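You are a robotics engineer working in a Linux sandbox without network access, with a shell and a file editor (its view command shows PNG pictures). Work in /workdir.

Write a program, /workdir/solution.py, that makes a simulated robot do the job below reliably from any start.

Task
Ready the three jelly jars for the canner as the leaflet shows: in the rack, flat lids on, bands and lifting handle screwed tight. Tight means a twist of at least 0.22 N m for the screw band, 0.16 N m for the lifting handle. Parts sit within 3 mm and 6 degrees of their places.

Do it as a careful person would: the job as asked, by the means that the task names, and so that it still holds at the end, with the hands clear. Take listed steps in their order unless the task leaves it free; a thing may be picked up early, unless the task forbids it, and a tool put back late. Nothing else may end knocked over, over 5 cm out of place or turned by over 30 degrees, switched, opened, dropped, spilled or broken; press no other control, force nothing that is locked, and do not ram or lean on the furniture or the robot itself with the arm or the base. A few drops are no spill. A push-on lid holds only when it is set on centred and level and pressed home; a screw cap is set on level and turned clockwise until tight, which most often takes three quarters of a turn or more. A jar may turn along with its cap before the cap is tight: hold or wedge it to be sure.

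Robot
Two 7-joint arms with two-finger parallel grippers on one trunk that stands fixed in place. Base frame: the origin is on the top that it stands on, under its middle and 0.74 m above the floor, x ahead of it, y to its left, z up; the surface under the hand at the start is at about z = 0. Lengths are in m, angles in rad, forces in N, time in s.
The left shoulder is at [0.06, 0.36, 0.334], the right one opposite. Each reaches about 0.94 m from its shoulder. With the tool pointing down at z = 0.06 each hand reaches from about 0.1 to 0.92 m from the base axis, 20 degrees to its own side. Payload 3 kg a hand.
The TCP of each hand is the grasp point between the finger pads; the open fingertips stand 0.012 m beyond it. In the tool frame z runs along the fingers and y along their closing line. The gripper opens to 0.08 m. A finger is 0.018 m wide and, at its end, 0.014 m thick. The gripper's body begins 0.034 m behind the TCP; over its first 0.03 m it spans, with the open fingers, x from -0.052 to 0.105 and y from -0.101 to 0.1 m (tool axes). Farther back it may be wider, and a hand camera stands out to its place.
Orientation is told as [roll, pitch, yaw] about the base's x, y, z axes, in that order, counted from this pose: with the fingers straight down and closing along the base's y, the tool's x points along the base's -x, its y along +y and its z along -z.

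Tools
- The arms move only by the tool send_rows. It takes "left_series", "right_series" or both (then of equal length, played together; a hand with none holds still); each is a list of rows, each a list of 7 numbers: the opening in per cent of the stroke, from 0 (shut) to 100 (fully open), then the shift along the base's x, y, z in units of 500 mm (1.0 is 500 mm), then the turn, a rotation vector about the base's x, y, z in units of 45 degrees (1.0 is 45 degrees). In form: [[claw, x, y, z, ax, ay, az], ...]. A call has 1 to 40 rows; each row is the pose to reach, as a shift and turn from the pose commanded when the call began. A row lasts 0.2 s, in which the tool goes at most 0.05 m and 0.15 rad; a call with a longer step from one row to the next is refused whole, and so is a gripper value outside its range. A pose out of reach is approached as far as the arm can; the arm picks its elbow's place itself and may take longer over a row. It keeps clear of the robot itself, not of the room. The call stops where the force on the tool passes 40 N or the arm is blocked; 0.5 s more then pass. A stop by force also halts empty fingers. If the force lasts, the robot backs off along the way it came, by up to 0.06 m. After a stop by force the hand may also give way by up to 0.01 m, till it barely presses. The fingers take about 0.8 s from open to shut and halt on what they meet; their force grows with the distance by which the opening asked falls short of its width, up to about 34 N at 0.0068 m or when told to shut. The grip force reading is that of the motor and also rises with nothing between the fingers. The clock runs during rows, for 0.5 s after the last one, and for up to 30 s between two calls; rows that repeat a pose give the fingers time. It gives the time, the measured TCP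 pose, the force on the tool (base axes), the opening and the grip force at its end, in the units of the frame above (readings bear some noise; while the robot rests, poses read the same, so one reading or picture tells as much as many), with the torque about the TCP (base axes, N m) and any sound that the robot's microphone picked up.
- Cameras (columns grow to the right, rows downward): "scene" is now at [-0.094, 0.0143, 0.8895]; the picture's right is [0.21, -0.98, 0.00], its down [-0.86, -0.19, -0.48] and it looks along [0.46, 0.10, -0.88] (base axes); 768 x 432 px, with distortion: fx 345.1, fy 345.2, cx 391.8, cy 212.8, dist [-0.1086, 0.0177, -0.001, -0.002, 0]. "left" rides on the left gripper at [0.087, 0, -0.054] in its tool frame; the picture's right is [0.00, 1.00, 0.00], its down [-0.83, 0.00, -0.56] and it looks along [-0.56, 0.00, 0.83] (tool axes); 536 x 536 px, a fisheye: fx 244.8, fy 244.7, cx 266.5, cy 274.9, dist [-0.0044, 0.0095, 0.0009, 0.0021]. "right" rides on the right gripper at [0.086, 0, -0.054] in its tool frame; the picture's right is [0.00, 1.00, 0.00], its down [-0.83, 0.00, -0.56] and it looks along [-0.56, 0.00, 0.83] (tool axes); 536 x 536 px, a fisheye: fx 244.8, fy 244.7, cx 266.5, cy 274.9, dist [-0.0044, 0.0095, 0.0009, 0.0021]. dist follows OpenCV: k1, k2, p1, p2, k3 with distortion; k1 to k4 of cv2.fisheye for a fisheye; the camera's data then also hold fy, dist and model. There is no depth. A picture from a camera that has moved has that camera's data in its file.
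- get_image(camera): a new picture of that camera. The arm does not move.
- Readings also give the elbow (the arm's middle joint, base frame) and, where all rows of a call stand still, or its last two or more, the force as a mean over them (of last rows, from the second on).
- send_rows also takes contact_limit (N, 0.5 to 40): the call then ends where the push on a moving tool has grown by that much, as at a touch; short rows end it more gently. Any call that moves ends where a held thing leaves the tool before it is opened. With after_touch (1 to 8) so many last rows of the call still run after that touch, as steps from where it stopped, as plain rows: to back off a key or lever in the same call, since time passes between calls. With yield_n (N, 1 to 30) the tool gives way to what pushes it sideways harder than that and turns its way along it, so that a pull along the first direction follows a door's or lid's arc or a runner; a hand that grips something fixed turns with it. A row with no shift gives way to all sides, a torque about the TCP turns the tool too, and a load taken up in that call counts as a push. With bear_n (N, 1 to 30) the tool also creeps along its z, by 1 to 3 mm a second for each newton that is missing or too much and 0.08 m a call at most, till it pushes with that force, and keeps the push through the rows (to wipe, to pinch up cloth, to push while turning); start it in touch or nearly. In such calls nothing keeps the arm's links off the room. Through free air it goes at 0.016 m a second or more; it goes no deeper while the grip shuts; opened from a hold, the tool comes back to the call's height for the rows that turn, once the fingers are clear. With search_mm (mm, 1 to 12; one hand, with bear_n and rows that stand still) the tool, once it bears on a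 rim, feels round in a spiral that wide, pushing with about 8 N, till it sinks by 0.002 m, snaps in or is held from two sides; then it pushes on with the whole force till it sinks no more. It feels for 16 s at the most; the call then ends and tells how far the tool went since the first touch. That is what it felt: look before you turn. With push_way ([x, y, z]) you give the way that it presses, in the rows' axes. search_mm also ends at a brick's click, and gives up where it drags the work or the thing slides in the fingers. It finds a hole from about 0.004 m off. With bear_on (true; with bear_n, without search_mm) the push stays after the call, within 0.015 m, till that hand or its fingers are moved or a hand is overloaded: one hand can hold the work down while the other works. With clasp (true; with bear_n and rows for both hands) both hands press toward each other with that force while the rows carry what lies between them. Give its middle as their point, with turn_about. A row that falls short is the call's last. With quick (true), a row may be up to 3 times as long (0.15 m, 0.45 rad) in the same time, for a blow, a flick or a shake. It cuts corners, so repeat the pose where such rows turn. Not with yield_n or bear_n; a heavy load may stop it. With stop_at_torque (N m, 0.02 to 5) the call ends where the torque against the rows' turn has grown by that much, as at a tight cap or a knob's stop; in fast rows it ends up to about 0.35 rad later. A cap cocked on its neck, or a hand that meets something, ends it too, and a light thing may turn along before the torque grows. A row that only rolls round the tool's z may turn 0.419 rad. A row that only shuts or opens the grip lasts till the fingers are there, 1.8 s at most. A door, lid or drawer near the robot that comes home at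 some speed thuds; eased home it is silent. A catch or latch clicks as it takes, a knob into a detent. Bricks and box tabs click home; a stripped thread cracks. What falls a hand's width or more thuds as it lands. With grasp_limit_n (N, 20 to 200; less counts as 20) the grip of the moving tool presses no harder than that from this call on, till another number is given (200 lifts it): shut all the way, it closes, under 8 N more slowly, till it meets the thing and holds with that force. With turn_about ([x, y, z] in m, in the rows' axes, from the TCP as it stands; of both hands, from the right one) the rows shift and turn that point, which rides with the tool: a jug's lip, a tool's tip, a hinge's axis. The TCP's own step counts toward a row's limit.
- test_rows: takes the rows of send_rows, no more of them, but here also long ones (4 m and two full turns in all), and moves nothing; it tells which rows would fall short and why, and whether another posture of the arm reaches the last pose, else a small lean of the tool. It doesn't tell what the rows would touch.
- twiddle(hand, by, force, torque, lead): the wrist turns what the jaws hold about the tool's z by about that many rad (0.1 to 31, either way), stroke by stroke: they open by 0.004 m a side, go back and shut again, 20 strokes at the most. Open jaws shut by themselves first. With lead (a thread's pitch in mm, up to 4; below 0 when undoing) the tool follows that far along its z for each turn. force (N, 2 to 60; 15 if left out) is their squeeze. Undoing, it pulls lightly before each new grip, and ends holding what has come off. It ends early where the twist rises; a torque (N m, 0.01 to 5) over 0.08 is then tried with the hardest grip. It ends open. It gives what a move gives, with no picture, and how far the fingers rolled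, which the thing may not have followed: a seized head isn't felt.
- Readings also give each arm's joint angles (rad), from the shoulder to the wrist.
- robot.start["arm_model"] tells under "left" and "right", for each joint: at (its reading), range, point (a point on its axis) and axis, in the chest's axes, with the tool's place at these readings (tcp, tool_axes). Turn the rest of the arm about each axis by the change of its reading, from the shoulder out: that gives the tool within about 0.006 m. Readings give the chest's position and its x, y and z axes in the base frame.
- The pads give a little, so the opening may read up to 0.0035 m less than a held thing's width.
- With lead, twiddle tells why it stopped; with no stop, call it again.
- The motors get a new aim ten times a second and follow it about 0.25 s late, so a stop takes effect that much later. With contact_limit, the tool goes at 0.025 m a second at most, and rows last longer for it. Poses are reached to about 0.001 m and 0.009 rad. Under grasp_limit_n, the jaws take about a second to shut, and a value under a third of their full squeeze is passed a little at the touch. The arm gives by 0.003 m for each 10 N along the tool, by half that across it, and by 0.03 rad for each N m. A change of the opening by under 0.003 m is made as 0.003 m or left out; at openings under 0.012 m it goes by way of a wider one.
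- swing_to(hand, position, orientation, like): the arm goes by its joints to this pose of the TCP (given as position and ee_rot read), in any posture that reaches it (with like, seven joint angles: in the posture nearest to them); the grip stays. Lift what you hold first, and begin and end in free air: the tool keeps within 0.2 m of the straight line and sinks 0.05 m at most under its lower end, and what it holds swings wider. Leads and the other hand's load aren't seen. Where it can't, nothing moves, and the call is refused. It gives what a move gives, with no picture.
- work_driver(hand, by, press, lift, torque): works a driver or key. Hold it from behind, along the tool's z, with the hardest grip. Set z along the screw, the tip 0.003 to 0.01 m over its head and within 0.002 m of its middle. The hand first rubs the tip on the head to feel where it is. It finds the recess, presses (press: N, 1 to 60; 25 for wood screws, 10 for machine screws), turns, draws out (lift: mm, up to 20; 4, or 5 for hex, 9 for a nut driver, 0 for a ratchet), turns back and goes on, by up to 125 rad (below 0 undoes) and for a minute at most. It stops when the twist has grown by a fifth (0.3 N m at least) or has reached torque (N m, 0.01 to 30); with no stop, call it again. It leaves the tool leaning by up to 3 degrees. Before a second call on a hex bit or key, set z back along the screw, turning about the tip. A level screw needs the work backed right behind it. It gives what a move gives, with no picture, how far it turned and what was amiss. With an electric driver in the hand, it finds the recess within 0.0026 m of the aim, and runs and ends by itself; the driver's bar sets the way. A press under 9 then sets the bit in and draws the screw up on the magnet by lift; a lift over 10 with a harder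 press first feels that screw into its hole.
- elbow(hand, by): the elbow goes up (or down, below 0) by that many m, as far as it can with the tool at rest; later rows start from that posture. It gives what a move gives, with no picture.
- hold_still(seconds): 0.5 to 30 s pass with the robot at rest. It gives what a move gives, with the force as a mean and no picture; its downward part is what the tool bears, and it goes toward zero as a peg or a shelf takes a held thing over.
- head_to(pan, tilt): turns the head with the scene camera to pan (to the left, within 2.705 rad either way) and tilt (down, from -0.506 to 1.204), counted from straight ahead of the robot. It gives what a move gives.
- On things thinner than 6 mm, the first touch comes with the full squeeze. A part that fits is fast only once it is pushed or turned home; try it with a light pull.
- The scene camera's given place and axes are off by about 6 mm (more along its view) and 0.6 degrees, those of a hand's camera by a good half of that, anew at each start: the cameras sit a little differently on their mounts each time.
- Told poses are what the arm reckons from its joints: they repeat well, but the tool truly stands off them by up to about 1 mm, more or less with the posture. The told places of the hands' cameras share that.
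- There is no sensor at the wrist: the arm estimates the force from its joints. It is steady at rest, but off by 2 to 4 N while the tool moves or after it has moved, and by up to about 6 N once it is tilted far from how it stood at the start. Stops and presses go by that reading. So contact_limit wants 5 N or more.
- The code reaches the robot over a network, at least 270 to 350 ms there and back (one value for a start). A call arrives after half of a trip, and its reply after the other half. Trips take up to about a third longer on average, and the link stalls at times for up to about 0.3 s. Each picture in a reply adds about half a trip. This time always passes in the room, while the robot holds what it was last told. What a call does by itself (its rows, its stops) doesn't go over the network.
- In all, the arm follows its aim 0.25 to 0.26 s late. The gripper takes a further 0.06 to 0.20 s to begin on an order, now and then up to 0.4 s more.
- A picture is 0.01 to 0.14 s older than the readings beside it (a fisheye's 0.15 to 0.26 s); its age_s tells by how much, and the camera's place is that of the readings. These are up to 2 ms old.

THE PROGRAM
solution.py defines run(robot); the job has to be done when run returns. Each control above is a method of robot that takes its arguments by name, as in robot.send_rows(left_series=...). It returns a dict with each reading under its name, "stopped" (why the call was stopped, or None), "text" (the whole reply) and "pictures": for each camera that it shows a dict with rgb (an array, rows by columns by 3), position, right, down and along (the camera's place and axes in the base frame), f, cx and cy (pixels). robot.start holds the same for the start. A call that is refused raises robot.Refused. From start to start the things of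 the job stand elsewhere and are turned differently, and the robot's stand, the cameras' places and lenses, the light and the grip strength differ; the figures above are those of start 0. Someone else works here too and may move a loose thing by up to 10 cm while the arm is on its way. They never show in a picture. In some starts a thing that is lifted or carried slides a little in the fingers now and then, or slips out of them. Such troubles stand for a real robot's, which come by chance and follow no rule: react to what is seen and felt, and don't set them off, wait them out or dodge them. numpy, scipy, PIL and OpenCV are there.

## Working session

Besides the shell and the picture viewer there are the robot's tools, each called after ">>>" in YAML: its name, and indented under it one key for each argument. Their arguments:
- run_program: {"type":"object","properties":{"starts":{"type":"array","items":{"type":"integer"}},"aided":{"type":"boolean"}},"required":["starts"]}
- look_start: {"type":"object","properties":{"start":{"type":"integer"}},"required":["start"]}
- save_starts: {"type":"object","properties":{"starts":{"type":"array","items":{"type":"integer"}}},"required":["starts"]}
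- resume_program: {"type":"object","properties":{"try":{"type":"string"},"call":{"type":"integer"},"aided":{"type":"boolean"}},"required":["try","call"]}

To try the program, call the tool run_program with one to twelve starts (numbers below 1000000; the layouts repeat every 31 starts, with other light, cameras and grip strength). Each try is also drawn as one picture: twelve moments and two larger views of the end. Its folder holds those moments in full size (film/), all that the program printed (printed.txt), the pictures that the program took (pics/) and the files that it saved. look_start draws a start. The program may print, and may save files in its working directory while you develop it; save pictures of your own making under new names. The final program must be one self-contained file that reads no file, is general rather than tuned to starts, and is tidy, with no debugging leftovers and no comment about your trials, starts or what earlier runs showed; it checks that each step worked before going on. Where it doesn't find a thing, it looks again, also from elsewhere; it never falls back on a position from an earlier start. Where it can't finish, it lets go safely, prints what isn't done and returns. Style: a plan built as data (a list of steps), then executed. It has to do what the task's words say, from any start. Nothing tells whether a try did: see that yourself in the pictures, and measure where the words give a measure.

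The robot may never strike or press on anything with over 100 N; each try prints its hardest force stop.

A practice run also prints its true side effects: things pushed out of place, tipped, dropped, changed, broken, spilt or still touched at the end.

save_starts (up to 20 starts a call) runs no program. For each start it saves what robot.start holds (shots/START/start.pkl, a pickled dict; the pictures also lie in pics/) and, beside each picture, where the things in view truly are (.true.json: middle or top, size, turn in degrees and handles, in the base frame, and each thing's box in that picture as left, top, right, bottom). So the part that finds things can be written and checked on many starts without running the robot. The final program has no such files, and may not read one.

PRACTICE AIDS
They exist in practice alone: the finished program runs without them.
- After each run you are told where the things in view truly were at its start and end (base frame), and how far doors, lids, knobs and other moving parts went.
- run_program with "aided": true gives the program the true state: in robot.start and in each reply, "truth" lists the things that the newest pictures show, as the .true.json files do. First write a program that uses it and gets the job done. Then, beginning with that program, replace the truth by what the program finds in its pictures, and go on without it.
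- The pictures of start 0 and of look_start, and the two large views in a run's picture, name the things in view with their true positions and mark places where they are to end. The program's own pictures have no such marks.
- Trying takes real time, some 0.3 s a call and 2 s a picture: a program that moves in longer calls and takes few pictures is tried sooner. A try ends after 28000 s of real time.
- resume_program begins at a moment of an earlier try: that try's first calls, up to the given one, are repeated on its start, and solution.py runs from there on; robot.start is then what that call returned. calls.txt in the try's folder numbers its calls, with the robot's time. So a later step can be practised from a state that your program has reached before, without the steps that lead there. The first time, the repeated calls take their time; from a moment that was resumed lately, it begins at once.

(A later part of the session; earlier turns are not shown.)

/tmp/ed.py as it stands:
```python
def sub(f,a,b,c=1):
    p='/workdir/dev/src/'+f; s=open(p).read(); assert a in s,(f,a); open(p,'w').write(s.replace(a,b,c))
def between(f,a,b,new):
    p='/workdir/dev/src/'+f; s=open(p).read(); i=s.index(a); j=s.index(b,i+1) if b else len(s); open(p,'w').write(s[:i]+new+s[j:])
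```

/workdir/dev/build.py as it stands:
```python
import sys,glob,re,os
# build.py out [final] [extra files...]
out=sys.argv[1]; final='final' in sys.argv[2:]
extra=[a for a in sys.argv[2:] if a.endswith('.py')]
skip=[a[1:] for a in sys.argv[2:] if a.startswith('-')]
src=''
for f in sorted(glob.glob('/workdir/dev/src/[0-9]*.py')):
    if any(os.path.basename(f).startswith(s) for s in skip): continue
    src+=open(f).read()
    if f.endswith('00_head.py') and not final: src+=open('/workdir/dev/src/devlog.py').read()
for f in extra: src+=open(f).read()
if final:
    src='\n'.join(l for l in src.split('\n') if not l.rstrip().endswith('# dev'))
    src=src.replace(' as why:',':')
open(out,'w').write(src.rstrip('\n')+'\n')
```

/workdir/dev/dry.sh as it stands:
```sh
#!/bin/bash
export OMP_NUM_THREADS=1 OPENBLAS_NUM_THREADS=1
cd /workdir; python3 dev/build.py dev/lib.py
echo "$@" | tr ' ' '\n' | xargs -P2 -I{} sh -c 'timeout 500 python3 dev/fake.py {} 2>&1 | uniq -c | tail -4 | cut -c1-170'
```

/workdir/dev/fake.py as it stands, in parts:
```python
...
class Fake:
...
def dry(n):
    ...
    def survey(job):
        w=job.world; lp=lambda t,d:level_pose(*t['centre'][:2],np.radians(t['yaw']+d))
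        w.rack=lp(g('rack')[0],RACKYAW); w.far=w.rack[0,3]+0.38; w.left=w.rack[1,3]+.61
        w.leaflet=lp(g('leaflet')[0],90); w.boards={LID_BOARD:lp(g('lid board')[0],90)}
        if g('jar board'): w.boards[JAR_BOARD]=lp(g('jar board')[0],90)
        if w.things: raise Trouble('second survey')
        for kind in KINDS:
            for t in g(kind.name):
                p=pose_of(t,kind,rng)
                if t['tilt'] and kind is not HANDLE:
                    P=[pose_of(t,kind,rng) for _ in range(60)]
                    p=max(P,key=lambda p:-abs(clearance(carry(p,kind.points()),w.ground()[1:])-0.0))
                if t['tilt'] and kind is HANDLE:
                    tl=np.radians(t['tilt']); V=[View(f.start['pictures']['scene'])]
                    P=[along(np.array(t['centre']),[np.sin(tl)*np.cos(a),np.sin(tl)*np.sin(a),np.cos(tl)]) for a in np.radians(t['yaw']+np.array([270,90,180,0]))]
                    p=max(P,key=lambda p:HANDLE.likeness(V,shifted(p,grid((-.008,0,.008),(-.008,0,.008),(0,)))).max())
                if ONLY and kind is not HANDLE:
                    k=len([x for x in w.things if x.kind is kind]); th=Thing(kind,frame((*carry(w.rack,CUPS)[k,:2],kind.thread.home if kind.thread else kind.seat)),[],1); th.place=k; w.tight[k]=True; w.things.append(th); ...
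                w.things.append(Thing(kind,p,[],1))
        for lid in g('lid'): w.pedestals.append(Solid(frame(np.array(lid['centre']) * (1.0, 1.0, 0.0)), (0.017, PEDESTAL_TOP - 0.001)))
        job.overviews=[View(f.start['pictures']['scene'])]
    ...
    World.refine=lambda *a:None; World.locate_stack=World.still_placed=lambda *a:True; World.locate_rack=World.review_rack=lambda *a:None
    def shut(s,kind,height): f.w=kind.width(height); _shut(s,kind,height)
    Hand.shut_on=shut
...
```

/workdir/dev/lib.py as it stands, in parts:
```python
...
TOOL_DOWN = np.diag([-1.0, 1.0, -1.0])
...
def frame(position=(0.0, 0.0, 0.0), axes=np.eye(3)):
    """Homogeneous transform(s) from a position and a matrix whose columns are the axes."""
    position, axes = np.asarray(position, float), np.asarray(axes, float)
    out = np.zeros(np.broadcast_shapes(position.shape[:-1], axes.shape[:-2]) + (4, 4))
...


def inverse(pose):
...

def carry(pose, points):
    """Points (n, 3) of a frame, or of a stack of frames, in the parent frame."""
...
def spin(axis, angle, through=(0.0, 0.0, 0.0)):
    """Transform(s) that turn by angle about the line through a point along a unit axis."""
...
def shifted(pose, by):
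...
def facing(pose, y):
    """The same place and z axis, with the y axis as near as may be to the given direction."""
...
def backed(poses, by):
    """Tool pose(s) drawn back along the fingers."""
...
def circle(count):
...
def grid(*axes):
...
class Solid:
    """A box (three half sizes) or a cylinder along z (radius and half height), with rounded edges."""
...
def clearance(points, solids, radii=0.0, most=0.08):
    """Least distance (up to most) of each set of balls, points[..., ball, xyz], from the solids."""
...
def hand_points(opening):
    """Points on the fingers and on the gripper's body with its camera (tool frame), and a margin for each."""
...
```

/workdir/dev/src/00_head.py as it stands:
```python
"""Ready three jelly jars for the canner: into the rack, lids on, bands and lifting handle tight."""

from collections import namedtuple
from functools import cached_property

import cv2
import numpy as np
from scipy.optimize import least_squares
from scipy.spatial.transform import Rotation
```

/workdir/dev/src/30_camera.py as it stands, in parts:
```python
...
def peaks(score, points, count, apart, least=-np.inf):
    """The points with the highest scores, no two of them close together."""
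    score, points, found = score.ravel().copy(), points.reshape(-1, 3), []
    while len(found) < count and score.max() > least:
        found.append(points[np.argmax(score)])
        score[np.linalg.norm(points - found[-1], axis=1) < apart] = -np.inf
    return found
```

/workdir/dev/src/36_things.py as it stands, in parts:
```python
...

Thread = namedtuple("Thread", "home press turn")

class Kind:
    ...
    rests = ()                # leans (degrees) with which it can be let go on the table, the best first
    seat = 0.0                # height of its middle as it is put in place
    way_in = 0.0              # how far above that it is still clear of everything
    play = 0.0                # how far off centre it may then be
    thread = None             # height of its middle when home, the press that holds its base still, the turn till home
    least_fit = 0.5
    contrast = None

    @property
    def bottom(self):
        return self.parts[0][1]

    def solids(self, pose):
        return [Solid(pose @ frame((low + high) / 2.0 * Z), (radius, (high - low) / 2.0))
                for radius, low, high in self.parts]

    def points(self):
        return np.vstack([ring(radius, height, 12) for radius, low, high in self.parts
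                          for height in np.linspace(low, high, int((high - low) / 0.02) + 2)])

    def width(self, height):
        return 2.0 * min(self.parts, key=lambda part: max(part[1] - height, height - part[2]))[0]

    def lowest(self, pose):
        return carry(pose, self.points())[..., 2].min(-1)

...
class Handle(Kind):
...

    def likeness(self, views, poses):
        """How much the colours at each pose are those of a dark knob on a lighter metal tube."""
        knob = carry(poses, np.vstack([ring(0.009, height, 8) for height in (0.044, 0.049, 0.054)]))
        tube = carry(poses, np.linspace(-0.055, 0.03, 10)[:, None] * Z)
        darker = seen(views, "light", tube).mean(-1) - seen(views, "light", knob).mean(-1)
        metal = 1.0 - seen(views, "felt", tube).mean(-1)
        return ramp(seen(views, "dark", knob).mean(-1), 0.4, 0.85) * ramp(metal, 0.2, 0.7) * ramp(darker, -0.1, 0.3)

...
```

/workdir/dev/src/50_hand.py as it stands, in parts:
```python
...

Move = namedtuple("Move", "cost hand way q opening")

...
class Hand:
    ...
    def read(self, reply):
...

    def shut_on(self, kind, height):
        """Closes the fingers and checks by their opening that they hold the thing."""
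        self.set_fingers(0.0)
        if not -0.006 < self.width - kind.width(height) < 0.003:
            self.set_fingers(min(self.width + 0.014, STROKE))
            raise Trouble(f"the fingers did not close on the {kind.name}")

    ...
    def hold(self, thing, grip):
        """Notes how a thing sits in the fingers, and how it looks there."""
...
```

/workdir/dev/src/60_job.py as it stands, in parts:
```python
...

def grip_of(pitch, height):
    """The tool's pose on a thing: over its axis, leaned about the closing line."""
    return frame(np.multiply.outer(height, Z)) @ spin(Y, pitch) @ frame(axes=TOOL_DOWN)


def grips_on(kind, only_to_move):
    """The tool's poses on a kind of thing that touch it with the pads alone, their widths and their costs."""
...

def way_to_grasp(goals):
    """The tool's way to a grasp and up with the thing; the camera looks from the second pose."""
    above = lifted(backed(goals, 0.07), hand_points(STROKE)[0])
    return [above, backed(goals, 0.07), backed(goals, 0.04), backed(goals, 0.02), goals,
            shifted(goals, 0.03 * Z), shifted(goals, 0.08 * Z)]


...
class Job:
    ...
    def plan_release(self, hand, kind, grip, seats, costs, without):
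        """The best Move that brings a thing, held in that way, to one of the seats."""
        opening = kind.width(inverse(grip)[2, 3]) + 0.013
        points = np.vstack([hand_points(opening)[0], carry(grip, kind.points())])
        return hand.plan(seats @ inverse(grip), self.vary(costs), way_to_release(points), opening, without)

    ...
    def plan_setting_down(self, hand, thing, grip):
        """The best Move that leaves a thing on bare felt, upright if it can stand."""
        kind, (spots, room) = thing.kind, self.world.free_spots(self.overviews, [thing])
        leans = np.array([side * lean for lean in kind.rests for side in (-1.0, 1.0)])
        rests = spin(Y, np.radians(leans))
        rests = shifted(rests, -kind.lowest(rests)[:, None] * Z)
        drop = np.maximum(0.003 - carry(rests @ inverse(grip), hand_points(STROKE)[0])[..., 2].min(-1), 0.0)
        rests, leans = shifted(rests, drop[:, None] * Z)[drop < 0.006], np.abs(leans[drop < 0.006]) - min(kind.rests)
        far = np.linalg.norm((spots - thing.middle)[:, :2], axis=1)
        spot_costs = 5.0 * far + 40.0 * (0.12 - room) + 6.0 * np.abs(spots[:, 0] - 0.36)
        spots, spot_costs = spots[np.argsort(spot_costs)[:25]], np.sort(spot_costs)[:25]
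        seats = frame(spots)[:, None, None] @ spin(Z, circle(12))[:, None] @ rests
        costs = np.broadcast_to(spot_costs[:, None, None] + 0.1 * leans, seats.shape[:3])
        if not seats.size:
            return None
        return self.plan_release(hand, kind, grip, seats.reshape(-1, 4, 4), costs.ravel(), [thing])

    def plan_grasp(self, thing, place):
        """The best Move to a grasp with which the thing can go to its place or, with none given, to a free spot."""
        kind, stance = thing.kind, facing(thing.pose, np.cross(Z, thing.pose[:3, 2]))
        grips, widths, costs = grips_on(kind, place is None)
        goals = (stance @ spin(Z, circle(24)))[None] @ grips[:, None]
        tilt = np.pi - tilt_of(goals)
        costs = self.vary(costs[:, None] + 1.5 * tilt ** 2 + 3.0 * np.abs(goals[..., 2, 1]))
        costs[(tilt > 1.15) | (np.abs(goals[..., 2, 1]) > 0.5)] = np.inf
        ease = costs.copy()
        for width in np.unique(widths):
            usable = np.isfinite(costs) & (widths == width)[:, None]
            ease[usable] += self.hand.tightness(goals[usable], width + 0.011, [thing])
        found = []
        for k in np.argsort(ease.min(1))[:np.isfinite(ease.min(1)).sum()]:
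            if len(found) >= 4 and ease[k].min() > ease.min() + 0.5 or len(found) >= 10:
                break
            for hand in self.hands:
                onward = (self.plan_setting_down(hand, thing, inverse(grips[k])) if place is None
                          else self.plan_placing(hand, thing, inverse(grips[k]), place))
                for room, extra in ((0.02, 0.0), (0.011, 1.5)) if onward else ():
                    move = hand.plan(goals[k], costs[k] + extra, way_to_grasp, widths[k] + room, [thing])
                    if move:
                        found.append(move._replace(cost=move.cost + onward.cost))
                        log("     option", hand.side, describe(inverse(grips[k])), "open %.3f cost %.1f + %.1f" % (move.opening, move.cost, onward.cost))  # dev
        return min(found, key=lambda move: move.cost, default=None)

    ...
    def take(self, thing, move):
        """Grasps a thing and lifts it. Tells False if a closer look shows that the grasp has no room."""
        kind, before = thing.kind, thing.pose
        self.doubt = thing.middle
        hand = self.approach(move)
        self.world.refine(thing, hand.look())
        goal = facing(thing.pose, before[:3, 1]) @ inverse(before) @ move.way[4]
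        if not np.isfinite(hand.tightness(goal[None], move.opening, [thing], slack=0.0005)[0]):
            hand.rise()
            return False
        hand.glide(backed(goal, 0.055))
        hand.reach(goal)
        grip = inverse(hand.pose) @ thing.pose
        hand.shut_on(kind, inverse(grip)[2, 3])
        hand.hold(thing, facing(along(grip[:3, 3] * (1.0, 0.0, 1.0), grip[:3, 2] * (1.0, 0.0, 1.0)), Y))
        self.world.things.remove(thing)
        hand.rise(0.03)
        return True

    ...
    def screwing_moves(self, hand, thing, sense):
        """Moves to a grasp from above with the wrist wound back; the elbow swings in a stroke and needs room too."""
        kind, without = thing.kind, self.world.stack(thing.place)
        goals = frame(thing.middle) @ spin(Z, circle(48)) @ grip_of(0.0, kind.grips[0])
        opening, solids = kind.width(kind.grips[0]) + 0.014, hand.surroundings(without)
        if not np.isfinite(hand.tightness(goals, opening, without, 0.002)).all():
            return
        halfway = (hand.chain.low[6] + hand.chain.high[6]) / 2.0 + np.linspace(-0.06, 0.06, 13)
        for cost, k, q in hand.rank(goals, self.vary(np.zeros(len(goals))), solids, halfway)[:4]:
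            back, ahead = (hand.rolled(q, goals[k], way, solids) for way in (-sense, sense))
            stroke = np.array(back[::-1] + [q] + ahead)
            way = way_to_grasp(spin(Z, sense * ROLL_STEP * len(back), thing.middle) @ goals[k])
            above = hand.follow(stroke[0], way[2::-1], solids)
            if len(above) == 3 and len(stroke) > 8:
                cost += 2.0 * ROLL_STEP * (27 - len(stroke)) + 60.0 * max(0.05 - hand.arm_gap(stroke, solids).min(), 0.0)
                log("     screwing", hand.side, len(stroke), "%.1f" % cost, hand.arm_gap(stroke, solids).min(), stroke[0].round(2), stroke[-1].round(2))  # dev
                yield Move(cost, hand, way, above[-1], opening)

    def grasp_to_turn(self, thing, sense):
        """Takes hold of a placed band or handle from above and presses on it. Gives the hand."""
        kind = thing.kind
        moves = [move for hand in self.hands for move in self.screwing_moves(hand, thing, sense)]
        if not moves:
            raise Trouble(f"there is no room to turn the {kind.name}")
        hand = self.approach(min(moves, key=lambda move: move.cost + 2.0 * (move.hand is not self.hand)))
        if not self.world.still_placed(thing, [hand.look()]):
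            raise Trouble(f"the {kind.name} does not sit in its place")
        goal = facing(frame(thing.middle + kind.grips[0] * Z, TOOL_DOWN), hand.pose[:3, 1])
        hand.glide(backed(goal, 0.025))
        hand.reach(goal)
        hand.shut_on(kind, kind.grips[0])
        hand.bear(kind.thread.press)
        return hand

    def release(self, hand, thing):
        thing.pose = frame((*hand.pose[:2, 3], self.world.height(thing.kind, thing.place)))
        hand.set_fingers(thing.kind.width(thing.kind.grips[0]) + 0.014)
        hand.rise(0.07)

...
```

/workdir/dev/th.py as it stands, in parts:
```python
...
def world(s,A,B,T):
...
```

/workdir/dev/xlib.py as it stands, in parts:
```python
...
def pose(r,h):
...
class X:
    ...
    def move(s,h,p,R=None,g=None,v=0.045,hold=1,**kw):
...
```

```bash
cd /workdir; for n in 21 16; do grep -m1 -B22 TROUBLE /tmp/dry$n.txt | sed 's/, /,/g; s/\(\.[0-9]\{3\}\)[0-9]*/\1/g'| cut -c1-200; done
```

```text
     option left (-20.0 -0.0 7.3 p-88.0 r0.0) open 0.033 cost 9.9 + 4.5
     option left (-20.0 -0.0 7.3 p-88.0 r0.0) open 0.024 cost 11.4 + 4.5
     option right (-20.0 -0.0 7.3 p-88.0 r0.0) open 0.033 cost 10.6 + 3.4
     option right (-20.0 -0.0 7.3 p-88.0 r0.0) open 0.024 cost 12.1 + 3.4
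     option left (20.0 -0.0 7.3 p88.0 r0.0) open 0.033 cost 9.6 + 4.5
     option left (20.0 -0.0 7.3 p88.0 r0.0) open 0.024 cost 11.1 + 4.5
     option right (20.0 -0.0 7.3 p88.0 r0.0) open 0.033 cost 10.4 + 3.4
     option right (20.0 -0.0 7.3 p88.0 r0.0) open 0.024 cost 11.9 + 3.4
     option left (-19.7 -0.0 4.5 p-80.0 r0.0) open 0.033 cost 10.7 + 4.6
     option left (-19.7 -0.0 4.5 p-80.0 r0.0) open 0.024 cost 12.2 + 4.6
     option right (-19.7 -0.0 4.5 p-80.0 r0.0) open 0.033 cost 10.8 + 3.3
     option right (-19.7 -0.0 4.5 p-80.0 r0.0) open 0.024 cost 12.3 + 3.3
route left [0.44 0.24 0.34] [ 0.19 -0.47  0.11  2.52  0.05  1.09 -1.31] 2
  #0 l 7.5 [0.236,-0.042,0.415] [0.289,0.257,-2.072] F [0.0,0.0,0.0] Tz 0.0 w 0.08 q [0.68,-0.48,0.53,2.32,-0.15,1.17,-0.88] 
  #0 l 10.0 [0.44,0.24,0.34] [0.0,0.0,-1.570] F [0.0,0.0,0.0] Tz 0.0 w 0.08 q [0.19,-0.47,0.11,2.52,0.05,1.09,-1.31] 
  #0 r 11.3 [0.354,-0.425,0.37] [-2.168e-19,-0.001,0.002] F [0.0,0.0,0.0] Tz 0.0 w 0.033 q [0.09,-0.86,-0.25,2.69,-0.2,1.3,-0.03] 
route right [0.423  0.09   0.097] [ 1.12  0.45 -0.21  2.16  0.11  0.49  0.56] 1
  #0 r 14.7 [0.422,0.090,0.097] [5.162e-15,-0.069,0.279] F [0.0,0.0,0.0] Tz 0.0 w 0.033 q [1.12,0.45,-0.21,2.16,0.11,0.49,0.56] 
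  #0 r 16.0 [0.423,0.090,0.081] [-2.846e-13,-0.069,0.279] F [0.0,0.0,0.0] Tz 0.0 w 0.033 q [1.11,0.49,-0.2,2.15,0.12,0.46,0.55] 
  #0 r 19.3 [0.427,0.091,0.026] [-2.846e-13,-0.069,0.279] F [0.0,0.0,0.0] Tz 0.0 w 0.033 q [1.08,0.62,-0.17,2.1,0.15,0.37,0.52] 
  #0 r 20.6 [0.427,0.091,0.026] [-2.845e-13,-0.069,0.279] F [0.0,0.0,0.0] Tz 0.0 w 0.013 q [1.08,0.62,-0.17,2.1,0.15,0.37,0.52] 
  #0 r 22.5 [0.427,0.091,0.112] [-2.845e-13,-0.069,0.279] F [0.0,0.0,0.0] Tz 0.0 w 0.013 q [1.12,0.42,-0.22,2.15,0.1,0.53,0.56] 
TROUBLE the right arm has no way to put the handle down
     option left (40.0 -0.0 3.6 p88.0 r0.0) open 0.033 cost 11.1 + 3.9
     option left (40.0 -0.0 3.6 p88.0 r0.0) open 0.024 cost 12.2 + 3.9
     option right (40.0 -0.0 3.6 p88.0 r0.0) open 0.033 cost 10.8 + 3.1
     option right (40.0 -0.0 3.6 p88.0 r0.0) open 0.024 cost 12.0 + 3.1
     option left (-39.4 -0.0 -1.9 p-80.0 r0.0) open 0.033 cost 10.6 + 4.3
     option left (-39.4 -0.0 -1.9 p-80.0 r0.0) open 0.024 cost 12.3 + 4.3
     option right (-39.4 -0.0 -1.9 p-80.0 r0.0) open 0.033 cost 11.2 + 3.1
     option right (-39.4 -0.0 -1.9 p-80.0 r0.0) open 0.024 cost 12.9 + 3.1
route left [0.44 0.24 0.34] [-0.21 -0.52  0.48  2.51  0.26  1.12  0.09] 3
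  #0 l 6.6 [0.186,-0.152,0.397] [-0.647,0.612,-0.827] F [0.0,0.0,0.0] Tz 0.0 w 0.08 q [0.53,0.09,0.55,1.9,0.73,1.58,0.31] 
  #0 l 9.3 [0.234,-0.045,0.379] [0.335,-0.139,-0.702] F [0.0,0.0,0.0] Tz 0.0 w 0.08 q [0.3,-0.53,0.87,2.31,0.04,1.2,0.41] 
  #0 l 11.9 [0.44,0.24,0.34] [0.0,0.0,0.0] F [0.0,0.0,0.0] Tz 0.0 w 0.08 q [-0.21,-0.52,0.48,2.51,0.26,1.12,0.09] 
  #0 r 13.2 [0.434,-0.543,0.37] [0.0,0.0,0.0] F [0.0,0.0,0.0] Tz 0.0 w 0.033 q [-0.47,-0.43,0.02,2.41,0.01,1.16,-0.46] 
route right [0.468 0.156 0.111] [ 0.97  0.75 -0.06  1.49 -0.05  1.17  0.91] 3
  #0 r 15.4 [0.425,-0.445,0.433] [-0.298,0.057,0.422] F [0.0,0.0,0.0] Tz 0.0 w 0.033 q [-0.38,-0.68,0.22,2.47,-0.15,1.21,-0.58] 
  #0 r 18.7 [0.509,0.024,0.196] [-0.190,0.221,0.055] F [0.0,0.0,0.0] Tz 0.0 w 0.033 q [0.71,0.44,0.0,1.77,-0.02,1.22,0.65] 
  #0 r 21.0 [0.468,0.156,0.111] [-0.262,0.103,0.025] F [0.0,0.0,0.0] Tz 0.0 w 0.033 q [0.97,0.75,-0.06,1.49,-0.05,1.17,0.91] 
  #0 r 22.3 [0.468,0.156,0.094] [-0.262,0.103,0.025] F [0.0,0.0,0.0] Tz 0.0 w 0.033 q [0.97,0.78,-0.06,1.49,-0.05,1.14,0.91] 
  #0 r 23.6 [0.466,0.152,0.080] [-0.262,0.103,0.025] F [0.0,0.0,0.0] Tz 0.0 w 0.033 q [0.97,0.79,-0.06,1.51,-0.05,1.11,0.91] 
  #0 r 26.9 [0.461,0.137,0.027] [-0.262,0.103,0.025] F [0.0,0.0,0.0] Tz 0.0 w 0.033 q [0.96,0.85,-0.06,1.56,-0.05,1.0,0.91] 
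  #0 r 28.2 [0.461,0.137,0.027] [-0.262,0.103,0.025] F [0.0,0.0,0.0] Tz 0.0 w 0.013 q [0.96,0.85,-0.06,1.56,-0.05,1.0,0.91] 
  #0 r 30.1 [0.461,0.137,0.113] [-0.262,0.103,0.025] F [0.0,0.0,0.0] Tz 0.0 w 0.013 q [0.97,0.69,-0.06,1.59,-0.05,1.12,0.9] 
TROUBLE the right arm has no way to put the handle down
```

```bash
cd /workdir; python3 - <<'E'
import sys; sys.path.insert(0,'/tmp')
from ed import *
between('60_job.py','        far = np.linalg.norm((spots - thing.middle)','    def plan_grasp(','''        far = np.linalg.norm((spots - thing.middle)[:, :2], axis=1)
        across = np.maximum(-spots[:, 1] * np.sign(hand.chain.shoulder[1]), 0.0)
        spot_costs = 4.0 * far + 8.0 * across + 40.0 * (0.12 - room) + 10.0 * np.abs(spots[:, 0] - 0.38)
        if not len(spots) or not len(rests):
            return None
        best = [np.argmin(np.linalg.norm(spots - spot, axis=1)) for spot in peaks(-spot_costs, spots, 20, 0.06)]
        seats = frame(spots[best])[:, None, None] @ spin(Z, circle(12))[:, None] @ rests
        costs = np.broadcast_to(spot_costs[best, None, None] + 0.1 * leans, seats.shape[:3])
        return self.plan_release(hand, kind, grip, seats.reshape(-1, 4, 4), costs.ravel(), [thing])

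''')
sub('30_camera.py','while len(found) < count and score.max() > least:','while len(found) < count and score.max(initial=-np.inf) > least:')
E
ONLY=1 dev/dry.sh 21 16 4 18 22 2 19 25 23; for n in 21 16 4 18 22 2 19 25 23; do grep PLAN /tmp/dry$n.txt | tr '\n' ' '; echo; done
```

```text
      1 21 calls 86 clock 229 cpu 19.0 [3]
      1 16 calls 88 clock 226 cpu 22.1 [3]
      1 4 calls 94 clock 243 cpu 17.0 [3]
      1 18 calls 88 clock 231 cpu 22.5 [3]
      1 2 calls 71 clock 198 cpu 9.6 [1]
      1 22 calls 90 clock 230 cpu 21.1 [3]
      1 25 calls 93 clock 236 cpu 13.9 [3]
      1 19 calls 81 clock 215 cpu 17.3 [3]
      1 23 calls 82 clock 219 cpu 18.1 [3]
PLAN handle [0.409 0.086 0.018] tilt 92 3 PLAN handle [0.409 0.086 0.018] tilt 92 None PLAN handle [0.51   0.325  0.0136] tilt 85 3 
PLAN handle [0.501 0.138 0.02 ] tilt 94 3 PLAN handle [0.501 0.138 0.02 ] tilt 94 None PLAN handle [0.51   0.275  0.0136] tilt 85 3 
PLAN handle [0.51  0.444 0.019] tilt 78 3 PLAN handle [0.51  0.444 0.019] tilt 78 None PLAN handle [0.37   0.61   0.0136] tilt 85 3 
PLAN handle [0.495 0.131 0.019] tilt 78 3 PLAN handle [0.495 0.131 0.019] tilt 78 None PLAN handle [0.51   0.375  0.0136] tilt 85 3 
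PLAN handle [0.581 0.16  0.012] tilt 85 3 PLAN handle [0.581 0.16  0.012] tilt 85 None PLAN handle [0.51   0.275  0.0136] tilt 85 3 
PLAN handle [0.317 0.417 0.024] tilt 85 3 
PLAN handle [0.43  0.412 0.023] tilt 83 3 PLAN handle [0.43  0.412 0.023] tilt 83 None PLAN handle [0.37   0.575  0.0136] tilt 85 3 
PLAN handle [0.51  0.455 0.019] tilt 84 3 PLAN handle [0.51  0.455 0.019] tilt 84 None PLAN handle [0.37   0.68   0.0136] tilt 85 3 
PLAN handle [0.499 0.243 0.019] tilt 92 3 PLAN handle [0.499 0.243 0.019] tilt 92 None PLAN handle [0.51   0.375  0.0136] tilt 85 3 
```

```bash
cd /workdir; python3 - <<'E'
import sys; sys.path.insert(0,'/tmp')
from ed import *
between('36_things.py','    def width(self, height):','    def lowest(','''    def width(self, tool):
        """What the fingers span with the tool at this pose in the thing's frame."""
        radius, low, high = min(self.parts, key=lambda part: max(part[1] - tool[2, 3], tool[2, 3] - part[2]))
        return high - low if abs(tool[2, 1]) > 0.7 else 2.0 * radius

    def holds(self, only_to_move):
        """The tool's poses on the thing in which the pads alone touch it, and a cost for each."""
        heights = np.array(self.grips + (self.spare_grips if only_to_move else ()))
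        pitches = np.arange(-176, 180, 8) if only_to_move else np.arange(self.pitches[0], self.pitches[1] + 1, 4)
        pitch, choice, short = grid(np.radians(pitches), np.arange(len(heights)), self.shorts).T
        tools = backed(grip_of(pitch, heights[choice.astype(int)]), short[:, None])
        costs = 4.0 * np.minimum(np.abs(pitch), 0.2) + 1.5 * pitch ** 2 + 0.7 * choice + 2e4 * short ** 2
        fingers = carry(tools, np.array([hand_points(self.width(tool) + 0.004)[0] for tool in tools]))
        clear = clearance(fingers, self.solids(frame())) > 0.0015
        clear &= carry(inverse(tools), self.points())[..., 2].min(-1) > -0.031
        return tools[clear], costs[clear]

''')
sub('36_things.py','''Thread = namedtuple''','''def grip_of(pitch, height):
    """The tool's pose on a thing: over its axis, leaned about the closing line."""
    return frame(np.multiply.outer(height, Z)) @ spin(Y, pitch) @ frame(axes=TOOL_DOWN)


Thread = namedtuple''')
sub('36_things.py','''    def likeness(''','''    def holds(self, only_to_move):
        """To draw it out of a corner, the fingertips may also span the knob's length, just above the tube."""
        tools, costs = super().holds(only_to_move)
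        if not only_to_move:
            return tools, costs
        ends = backed(grip_of(np.pi / 2.0, self.grips[0]), 0.0205) @ spin(Z, np.radians([-90.0, 90.0]))
        return np.vstack([tools, ends]), np.append(costs, (9.0, 9.0))

    def likeness(''')
between('60_job.py','def grip_of(','def way_to_grasp(','')
sub('60_job.py','''        grips, widths, costs = grips_on(kind, place is None)
''','''        grips, costs = kind.holds(place is None)
        widths = np.array([kind.width(grip) for grip in grips])
''')
sub('60_job.py','kind.width(inverse(grip)[2, 3]) + 0.013','kind.width(inverse(grip)) + 0.013')
sub('60_job.py','move._replace(cost=move.cost + onward.cost)','move._replace(cost=move.cost + onward.cost, grip=inverse(grips[k]))')
between('60_job.py','        grip = inverse(hand.pose) @ thing.pose','        self.world.things.remove(thing)','''        hand.shut_on(kind, inverse(move.grip))
        hand.hold(thing, shifted(move.grip, (inverse(hand.pose) @ goal)[:3, 3] * (1.0, 0.0, 1.0)))
''')
sub('50_hand.py','Move = namedtuple("Move", "cost hand way q opening")','Move = namedtuple("Move", "cost hand way q opening grip", defaults=[None])')
sub('50_hand.py','def shut_on(self, kind, height):','def shut_on(self, kind, tool):')
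sub('50_hand.py','kind.width(height)','kind.width(tool)')
sub('60_job.py','''        goals = frame(thing.middle) @ spin(Z, circle(48)) @ grip_of(0.0, kind.grips[0])
        opening, solids = kind.width(kind.grips[0]) + 0.014,''','''        goals = frame(thing.middle) @ spin(Z, circle(48)) @ kind.from_above
        opening, solids = kind.width(kind.from_above) + 0.014,''')
sub('60_job.py','facing(frame(thing.middle + kind.grips[0] * Z, TOOL_DOWN), hand.pose[:3, 1])','facing(shifted(kind.from_above, thing.middle), hand.pose[:3, 1])')
sub('60_job.py','hand.shut_on(kind, kind.grips[0])','hand.shut_on(kind, kind.from_above)')
sub('60_job.py','thing.kind.width(thing.kind.grips[0])','thing.kind.width(thing.kind.from_above)')
sub('36_things.py','''    def solids(self, pose):
        return [Solid(pose @ frame((low''','''    @property
    def from_above(self):
        return grip_of(0.0, self.grips[0])

    def solids(self, pose):
        return [Solid(pose @ frame((low''')
s=open('/workdir/dev/fake.py').read()
s=s.replace("np.array([270,90,180,0])","np.array([270,90] if n!=1 else [90])").replace("def shut(s,kind,height): f.w=kind.width(height)","def shut(s,kind,height): f.w=kind.width(height)")
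open('/workdir/dev/fake.py','w').write(s)
E
ONLY=1 dev/dry.sh 1 30 21 16 22 18; for n in 1 30 21 16 22 18; do grep PLAN /tmp/dry$n.txt | tr '\n' ' '; echo; done
```

```text
      1 30 calls 86 clock 224 cpu 16.9 [3]
      1 1 calls 87 clock 225 cpu 23.4 [3]
      1 21 calls 86 clock 229 cpu 19.6 [3]
      1 16 calls 88 clock 226 cpu 21.5 [3]
      1 22 calls 90 clock 230 cpu 22.0 [3]
      1 18 calls 86 clock 230 cpu 25.5 [3]
PLAN handle [0.524 0.063 0.013] tilt 85 3 PLAN handle [0.524 0.063 0.013] tilt 85 None PLAN handle [0.51   0.275  0.0136] tilt 85 3 
PLAN handle [0.495 0.041 0.02 ] tilt 78 3 PLAN handle [0.495 0.041 0.02 ] tilt 78 None PLAN handle [0.51   0.275  0.0136] tilt 85 3 
PLAN handle [0.409 0.086 0.018] tilt 92 3 PLAN handle [0.409 0.086 0.018] tilt 92 None PLAN handle [0.51   0.325  0.0136] tilt 85 3 
PLAN handle [0.501 0.138 0.02 ] tilt 94 3 PLAN handle [0.501 0.138 0.02 ] tilt 94 None PLAN handle [0.51   0.275  0.0136] tilt 85 3 
PLAN handle [0.581 0.16  0.012] tilt 85 3 PLAN handle [0.581 0.16  0.012] tilt 85 None PLAN handle [0.51   0.275  0.0136] tilt 85 3 
PLAN handle [0.495 0.131 0.019] tilt 78 3 PLAN handle [0.495 0.131 0.019] tilt 78 None PLAN handle [0.51   0.375  0.0136] tilt 85 3 
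```

```bash
cd /workdir; python3 dev/build.py solution.py; python3 -c "import solution"
```

```text
(no output)
```

>>> run_program:
  starts: [0,1,4,9,18,24]
  aided: true

```text
start 0: the program ran to its end; ended at 1216 s after 479 calls; force stops 0; side effects: none; picture: runs/023_start0/film.png
truly, at the start (base frame, m): canning rack middle [0.352, 0.09, 0.013], turned -90.0 degrees; currant jelly jar middle [0.192, 0.352, 0.031], turned -110.0 degrees; flat lid middle [0.26, -0.117, 0.029], turned -89.0 degrees; currant jelly jar middle [0.323, 0.295, 0.043], turned -170.0 degrees; flat lid middle [0.348, -0.116, 0.029], turned -89.0 degrees; currant jelly jar middle [0.419, 0.275, 0.043], turned -93.0 degrees; flat lid middle [0.436, -0.114, 0.029], turned -89.0 degrees; lifting handle middle [0.497, 0.271, 0.072], turned -93.0 degrees; screw band middle [0.224, -0.202, 0.02], turned -104.0 degrees; screw band middle [0.321, -0.21, 0.02], turned 9.0 degrees; screw band middle [0.473, -0.187, 0.02], turned 169.0 degrees; yellow t-shirt middle [0.537, -0.385, 0.006], its own corners (two of the hem, then the upper outer ends) [[0.371, -0.509, 0.002], [0.703, -0.509, 0.002], [0.605, -0.406, 0.005], [0.468, -0.401, 0.005]], the middle of its top edge [0.537, -0.485, 0.006], 51% lying open; canning leaflet middle [0.638, 0.119, 0.133], turned -91.0 degrees; lid board middle [0.349, -0.159, 0.014], turned -89.0 degrees; jar board middle [0.367, 0.278, 0.02], turned -93.0 degrees
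truly, at the end (base frame, m): canning rack middle [0.358, 0.095, 0.013], turned -94.0 degrees; currant jelly jar middle [0.329, 0.051, 0.034], turned 129.0 degrees; flat lid middle [0.329, 0.052, 0.065], turned 167.0 degrees; currant jelly jar middle [0.335, 0.143, 0.034], turned 169.0 degrees; flat lid middle [0.409, 0.091, 0.065], turned -75.0 degrees; currant jelly jar middle [0.409, 0.091, 0.034], turned 178.0 degrees; flat lid middle [0.336, 0.143, 0.065], turned -79.0 degrees; lifting handle middle [0.358, 0.095, 0.072], turned 86.0 degrees; screw band middle [0.329, 0.051, 0.062], turned 108.0 degrees; screw band middle [0.409, 0.091, 0.062], turned -79.0 degrees; screw band middle [0.335, 0.143, 0.062], turned 109.0 degrees; yellow t-shirt middle [0.537, -0.385, 0.006], its own corners (two of the hem, then the upper outer ends) [[0.371, -0.509, 0.002], [0.703, -0.509, 0.002], [0.605, -0.406, 0.005], [0.468, -0.401, 0.005]], the middle of its top edge [0.537, -0.485, 0.006], 51% lying open; jar board middle [0.367, 0.278, 0.02], turned -93.0 degrees
Trying again: there is no room to grasp a jar
Trying again: no jar shows on the table
Trying again: there is no room to grasp a jar
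Trying again: no jar shows on the table
The jars are ready for the canner.

start 1: the program ran to its end; ended at 850 s after 367 calls; force stops 0; side effects: none; picture: runs/023_start1/film.png
truly, at the start (base frame, m): canning rack middle [0.352, -0.11, 0.013], turned -90.0 degrees; currant jelly jar middle [0.261, 0.164, 0.031], turned -151.0 degrees; flat lid middle [0.287, -0.287, 0.029], turned -100.0 degrees; currant jelly jar middle [0.273, 0.046, 0.043], turned 49.0 degrees; flat lid middle [0.374, -0.303, 0.029], turned -100.0 degrees; currant jelly jar middle [0.424, 0.204, 0.027], turned -1.0 degrees; flat lid middle [0.46, -0.319, 0.029], turned -100.0 degrees; lifting handle middle [0.524, 0.063, 0.013], turned 170.0 degrees; screw band middle [0.25, -0.405, 0.02], turned -100.0 degrees; screw band middle [0.344, -0.418, 0.02], turned -105.0 degrees; screw band middle [0.445, -0.404, 0.02], turned -100.0 degrees; canning leaflet middle [0.636, -0.11, 0.133], turned -89.0 degrees; lid board middle [0.366, -0.346, 0.014], turned -100.0 degrees; yellow t-shirt middle [0.537, -0.585, 0.006], its own corners (two of the hem, then the upper outer ends) [[0.371, -0.709, 0.002], [0.703, -0.709, 0.002], [0.605, -0.606, 0.005], [0.468, -0.601, 0.005]], the middle of its top edge [0.537, -0.685, 0.006], 51% lying open; jar board middle [0.363, 0.085, 0.02], turned -89.0 degrees
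truly, at the end (base frame, m): canning rack middle [0.358, -0.111, 0.013], turned -92.0 degrees; currant jelly jar middle [0.335, -0.065, 0.034], turned 162.0 degrees; currant jelly jar middle [0.416, -0.109, 0.038], turned -47.0 degrees; flat lid middle [0.334, -0.065, 0.065], turned -85.0 degrees; currant jelly jar middle [0.332, -0.155, 0.034], turned -72.0 degrees; flat lid middle [0.332, -0.156, 0.065], turned -117.0 degrees; lifting handle middle [0.524, 0.063, 0.013], turned 170.0 degrees; screw band middle [0.25, -0.405, 0.02], turned -100.0 degrees; screw band middle [0.344, -0.418, 0.02], turned -105.0 degrees; screw band middle [0.441, -0.096, 0.049], turned -31.0 degrees; jar board middle [0.363, 0.085, 0.02], turned -89.0 degrees; yellow t-shirt middle [0.537, -0.585, 0.006], its own corners (two of the hem, then the upper outer ends) [[0.371, -0.709, 0.002], [0.703, -0.709, 0.002], [0.605, -0.606, 0.005], [0.468, -0.601, 0.005]], the middle of its top edge [0.537, -0.685, 0.006], 51% lying open; lid board middle [0.366, -0.346, 0.014], turned -100.0 degrees
Trying again: the band does not sit in its place
Trying again: the fingers did not close on the lid
Trying again: no lid shows on the table
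Trying again: the lid is no longer between the fingers
Trying again: the fingers did not close on the lid
Trying again: there is no room to grasp a lid
Trying again: there is no room to grasp a lid
Not done: flat lid onto jar 1; screw band onto jar 1; screw band of jar 1 tight; screw band onto jar 2; screw band of jar 2 tight; screw band onto jar 3; screw band of jar 3 tight; lifting handle onto the stud; lifting handle tight

start 4: the program ran to its end; ended at 1421 s after 621 calls; force stops 0; side effects: none; picture: runs/023_start4/film.png
truly, at the start (base frame, m): canning rack middle [0.352, 0.19, 0.013], turned -90.0 degrees; currant jelly jar middle [0.217, 0.473, 0.031], turned -115.0 degrees; flat lid middle [0.253, 0.013, 0.029], turned -86.0 degrees; currant jelly jar middle [0.325, 0.509, 0.027], turned 14.0 degrees; flat lid middle [0.341, 0.019, 0.029], turned -86.0 degrees; currant jelly jar middle [0.417, 0.502, 0.026], turned -170.0 degrees; flat lid middle [0.429, 0.025, 0.029], turned -86.0 degrees; lifting handle middle [0.51, 0.444, 0.019], turned -60.0 degrees; screw band middle [0.262, -0.119, 0.018], turned -180.0 degrees; screw band middle [0.347, -0.067, 0.02], turned -86.0 degrees; screw band middle [0.476, -0.089, 0.016], turned 75.0 degrees; canning leaflet middle [0.641, 0.18, 0.133], turned -90.0 degrees; yellow t-shirt middle [0.537, -0.285, 0.006], its own corners (two of the hem, then the upper outer ends) [[0.371, -0.409, 0.002], [0.703, -0.409, 0.002], [0.605, -0.306, 0.005], [0.468, -0.301, 0.005]], the middle of its top edge [0.537, -0.385, 0.006], 51% lying open; jar board middle [0.362, 0.39, 0.02], turned -90.0 degrees; lid board middle [0.344, -0.024, 0.014], turned -86.0 degrees
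truly, at the end (base frame, m): canning rack middle [0.364, 0.213, 0.013], turned -93.0 degrees; currant jelly jar middle [0.416, 0.208, 0.034], turned 49.0 degrees; flat lid middle [0.345, 0.204, 0.049], turned -80.0 degrees; currant jelly jar middle [0.341, 0.26, 0.034], turned -98.0 degrees; flat lid middle [0.416, 0.208, 0.065], turned -158.0 degrees; currant jelly jar middle [0.337, 0.176, 0.038], turned 120.0 degrees; flat lid middle [0.341, 0.26, 0.065], turned -115.0 degrees; lifting handle middle [0.51, 0.444, 0.019], turned -60.0 degrees; screw band middle [0.344, 0.203, 0.049], turned 140.0 degrees; screw band middle [0.416, 0.208, 0.062], turned 103.0 degrees; screw band middle [0.341, 0.26, 0.062], turned 31.0 degrees; jar board middle [0.362, 0.39, 0.02], turned -90.0 degrees; yellow t-shirt middle [0.537, -0.285, 0.006], its own corners (two of the hem, then the upper outer ends) [[0.371, -0.409, 0.002], [0.703, -0.409, 0.002], [0.605, -0.306, 0.005], [0.468, -0.301, 0.005]], the middle of its top edge [0.537, -0.385, 0.006], 51% lying open
Trying again: the left arm has no way to put the jar down
Trying again: the left arm has no way to put the jar down
Trying again: the left arm has no way to put the jar down
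Trying again: the left arm has no way to put the jar down
Trying again: the left arm has no way to put the jar down
Trying again: the band does not come tight
Trying again: the band does not sit in its place
Trying again: the band does not sit in its place
Trying again: the band does not show in its place
Trying again: the band does not show in its place
Trying again: the band does not sit in its place
Trying again: no lid shows on the table
Trying again: no lid shows on the table
Trying again: no lid shows on the table
Trying again: no lid shows on the table
Not done: flat lid onto jar 3; screw band onto jar 3; screw band of jar 3 tight; lifting handle onto the stud; lifting handle tight

start 9: the program ran to its end; ended at 1449 s after 624 calls; force stops 2, the hardest at 40 N; side effects: none; picture: runs/023_start9/film.png
truly, at the start (base frame, m): canning rack middle [0.302, -0.06, 0.013], turned -90.0 degrees; currant jelly jar middle [0.145, 0.141, 0.038], turned 127.0 degrees; flat lid middle [0.227, -0.251, 0.029], turned -95.0 degrees; currant jelly jar middle [0.252, 0.146, 0.043], turned -165.0 degrees; flat lid middle [0.315, -0.258, 0.029], turned -95.0 degrees; currant jelly jar middle [0.365, 0.121, 0.043], turned -91.0 degrees; flat lid middle [0.402, -0.266, 0.029], turned -95.0 degrees; lifting handle middle [0.452, 0.081, 0.02], turned 136.0 degrees; screw band middle [0.225, -0.391, 0.016], turned 180.0 degrees; screw band middle [0.307, -0.344, 0.02], turned -95.0 degrees; screw band middle [0.417, -0.389, 0.017], turned -121.0 degrees; canning leaflet middle [0.579, -0.084, 0.133], turned -91.0 degrees; yellow t-shirt middle [0.487, -0.535, 0.006], its own corners (two of the hem, then the upper outer ends) [[0.321, -0.659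, 0.002], [0.653, -0.659, 0.002], [0.555, -0.556, 0.005], [0.418, -0.551, 0.005]], the middle of its top edge [0.487, -0.635, 0.006], 51% lying open; jar board middle [0.313, 0.122, 0.02], turned -91.0 degrees; lid board middle [0.311, -0.301, 0.014], turned -95.0 degrees
truly, at the end (base frame, m): canning rack middle [0.306, -0.061, 0.013], turned -95.0 degrees; currant jelly jar middle [0.277, -0.104, 0.034], turned -15.0 degrees; flat lid middle [0.285, -0.014, 0.065], turned 130.0 degrees; currant jelly jar middle [0.285, -0.014, 0.034], turned -118.0 degrees; flat lid middle [0.357, -0.065, 0.065], turned 170.0 degrees; currant jelly jar middle [0.358, -0.065, 0.034], turned -169.0 degrees; flat lid middle [0.277, -0.104, 0.065], turned 82.0 degrees; lifting handle middle [0.371, 0.288, 0.012], turned 0.0 degrees; screw band middle [0.277, -0.104, 0.062], turned -19.0 degrees; screw band middle [0.358, -0.065, 0.062], turned -154.0 degrees; screw band middle [0.285, -0.014, 0.062], turned 82.0 degrees; yellow t-shirt middle [0.487, -0.535, 0.006], its own corners (two of the hem, then the upper outer ends) [[0.321, -0.659, 0.002], [0.653, -0.659, 0.002], [0.555, -0.556, 0.005], [0.418, -0.551, 0.005]], the middle of its top edge [0.487, -0.635, 0.006], 51% lying open; jar board middle [0.313, 0.122, 0.02], turned -91.0 degrees; lid board middle [0.311, -0.301, 0.014], turned -95.0 degrees
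Trying again: the lid does not sit in its place
Trying again: turning the band was stopped: stopped in row 5 (right hand): the force on the tool passed its limit at 40 N (the readings are from after the stop); the commanded pose is now the measured one
Trying again: turning the band was stopped: stopped in row 28 (left hand): the force on the tool passed its limit at 40 N (the readings are from after the stop); the commanded pose is now the measured one
Trying again: the band does not come tight
Trying again: the right arm has no way to put the band down
Trying again: the left arm has no clear way
Trying again: there is no room to grasp a handle
Trying again: the rack does not show
Trying again: the handle is no longer between the fingers
Trying again: the fingers did not close on the handle
Trying again: the rack does not show
Trying again: the rack does not show
Not done: lifting handle onto the stud; lifting handle tight

start 18: the program ran to its end; ended at 631 s after 283 calls; force stops 0; side effects: none; picture: runs/023_start18/film.png
truly, at the start (base frame, m): canning rack middle [0.352, -0.01, 0.013], turned -90.0 degrees; currant jelly jar middle [0.151, 0.153, 0.027], turned -85.0 degrees; flat lid middle [0.28, -0.203, 0.029], turned -99.0 degrees; currant jelly jar middle [0.315, 0.26, 0.038], turned 101.0 degrees; flat lid middle [0.367, -0.216, 0.029], turned -99.0 degrees; currant jelly jar middle [0.414, 0.19, 0.043], turned -90.0 degrees; flat lid middle [0.454, -0.229, 0.029], turned -99.0 degrees; lifting handle middle [0.495, 0.131, 0.019], turned -143.0 degrees; screw band middle [0.25, -0.325, 0.02], turned -100.0 degrees; screw band middle [0.359, -0.328, 0.02], turned -170.0 degrees; screw band middle [0.441, -0.314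, 0.02], turned -99.0 degrees; canning leaflet middle [0.632, -0.01, 0.133], turned -90.0 degrees; lid board middle [0.36, -0.259, 0.014], turned -99.0 degrees; yellow t-shirt middle [0.537, -0.485, 0.006], its own corners (two of the hem, then the upper outer ends) [[0.371, -0.609, 0.002], [0.703, -0.609, 0.002], [0.605, -0.506, 0.005], [0.468, -0.501, 0.005]], the middle of its top edge [0.537, -0.585, 0.006], 51% lying open; jar board middle [0.362, 0.19, 0.02], turned -90.0 degrees
truly, at the end (base frame, m): canning rack middle [0.353, -0.012, 0.013], turned -91.0 degrees; currant jelly jar middle [0.329, 0.033, 0.034], turned 68.0 degrees; flat lid middle [0.504, 0.042, 0.002], turned -15.0 degrees; currant jelly jar middle [0.327, -0.058, 0.034], turned -178.0 degrees; flat lid middle [0.404, -0.013, 0.065], turned -39.0 degrees; currant jelly jar middle [0.404, -0.012, 0.034], turned -79.0 degrees; flat lid middle [0.329, 0.033, 0.065], turned 171.0 degrees; lifting handle middle [0.495, 0.13, 0.019], turned -143.0 degrees; screw band middle [0.25, -0.325, 0.02], turned -100.0 degrees; screw band middle [0.359, -0.328, 0.02], turned -170.0 degrees; screw band middle [0.441, -0.314, 0.02], turned -99.0 degrees; yellow t-shirt middle [0.537, -0.485, 0.006], its own corners (two of the hem, then the upper outer ends) [[0.371, -0.609, 0.002], [0.703, -0.609, 0.002], [0.605, -0.506, 0.005], [0.468, -0.501, 0.005]], the middle of its top edge [0.537, -0.585, 0.006], 51% lying open; jar board middle [0.361, 0.188, 0.02], turned -89.0 degrees
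Trying again: the jar is no longer between the fingers
Trying again: the left arm has no way to put the jar down
Trying again: the lid is no longer between the fingers
Trying again: there is no room to grasp a lid
Trying again: there is no room to grasp a lid
Trying again: there is no room to grasp a lid
Trying again: there is no room to grasp a lid
Trying again: there is no room to grasp a lid
Trying again: there is no room to grasp a lid
Trying again: there is no room to grasp a lid
Not done: flat lid onto jar 3; screw band onto jar 1; screw band of jar 1 tight; screw band onto jar 2; screw band of jar 2 tight; screw band onto jar 3; screw band of jar 3 tight; lifting handle onto the stud; lifting handle tight

start 24: the program ran to its end; ended at 1275 s after 596 calls; force stops 10, the hardest at 47 N; side effects: none; picture: runs/023_start24/film.png
truly, at the start (base frame, m): canning rack middle [0.352, -0.11, 0.013], turned -90.0 degrees; currant jelly jar middle [0.19, 0.095, 0.037], turned -8.0 degrees; flat lid middle [0.288, -0.314, 0.029], turned -88.0 degrees; currant jelly jar middle [0.28, 0.101, 0.043], turned -60.0 degrees; flat lid middle [0.376, -0.311, 0.029], turned -88.0 degrees; currant jelly jar middle [0.415, 0.05, 0.043], turned -81.0 degrees; flat lid middle [0.464, -0.308, 0.029], turned -88.0 degrees; lifting handle middle [0.361, 0.152, 0.019], turned -1.0 degrees; screw band middle [0.246, -0.444, 0.014], turned -131.0 degrees; screw band middle [0.387, -0.429, 0.02], turned 2.0 degrees; screw band middle [0.465, -0.427, 0.02], turned -113.0 degrees; canning leaflet middle [0.63, -0.132, 0.133], turned -91.0 degrees; yellow t-shirt middle [0.537, -0.585, 0.006], its own corners (two of the hem, then the upper outer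 ends) [[0.371, -0.709, 0.002], [0.703, -0.709, 0.002], [0.605, -0.606, 0.005], [0.468, -0.601, 0.005]], the middle of its top edge [0.537, -0.685, 0.006], 51% lying open; lid board middle [0.377, -0.354, 0.014], turned -88.0 degrees; jar board middle [0.362, 0.09, 0.02], turned -90.0 degrees
truly, at the end (base frame, m): canning rack middle [0.361, -0.113, 0.013], turned -95.0 degrees; currant jelly jar middle [0.332, -0.156, 0.034], turned -141.0 degrees; flat lid middle [0.339, -0.066, 0.065], turned 60.0 degrees; currant jelly jar middle [0.339, -0.066, 0.034], turned 134.0 degrees; flat lid middle [0.412, -0.116, 0.065], turned 171.0 degrees; currant jelly jar middle [0.412, -0.117, 0.034], turned 163.0 degrees; flat lid middle [0.332, -0.156, 0.065], turned 141.0 degrees; lifting handle middle [0.361, -0.113, 0.072], turned -150.0 degrees; screw band middle [0.332, -0.156, 0.062], turned -109.0 degrees; screw band middle [0.412, -0.117, 0.062], turned 175.0 degrees; screw band middle [0.339, -0.066, 0.062], turned 132.0 degrees; yellow t-shirt middle [0.537, -0.585, 0.006], its own corners (two of the hem, then the upper outer ends) [[0.371, -0.709, 0.002], [0.703, -0.709, 0.002], [0.605, -0.606, 0.005], [0.468, -0.601, 0.005]], the middle of its top edge [0.537, -0.685, 0.006], 51% lying open; jar board middle [0.362, 0.09, 0.02], turned -90.0 degrees; lid board middle [0.377, -0.354, 0.014], turned -88.0 degrees
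Trying again: turning the band was stopped: stopped in row 22 (right hand): the force on the tool passed its limit at 40 N (the readings are from after the stop); the commanded pose is now the measured one
Trying again: turning the band was stopped: stopped in row 5 (right hand): the force on the tool passed its limit at 40 N (the readings are from after the stop); the commanded pose is now the measured one
Trying again: turning the band was stopped: stopped in row 31 (left hand): the force on the tool passed its limit at 40 N (the readings are from after the stop); the commanded pose is now the measured one
Trying again: turning the band was stopped: stopped in row 8 (right hand): the force on the tool passed its limit at 40 N (the readings are from after the stop); the commanded pose is now the measured one
Trying again: turning the band was stopped: stopped in row 20 (right hand): the force on the tool passed its limit at 40 N (the readings are from after the stop); the commanded pose is now the measured one
Trying again: the right arm has no way to put the band down
Trying again: the right arm has no way to put the band down
The jars are ready for the canner.
```

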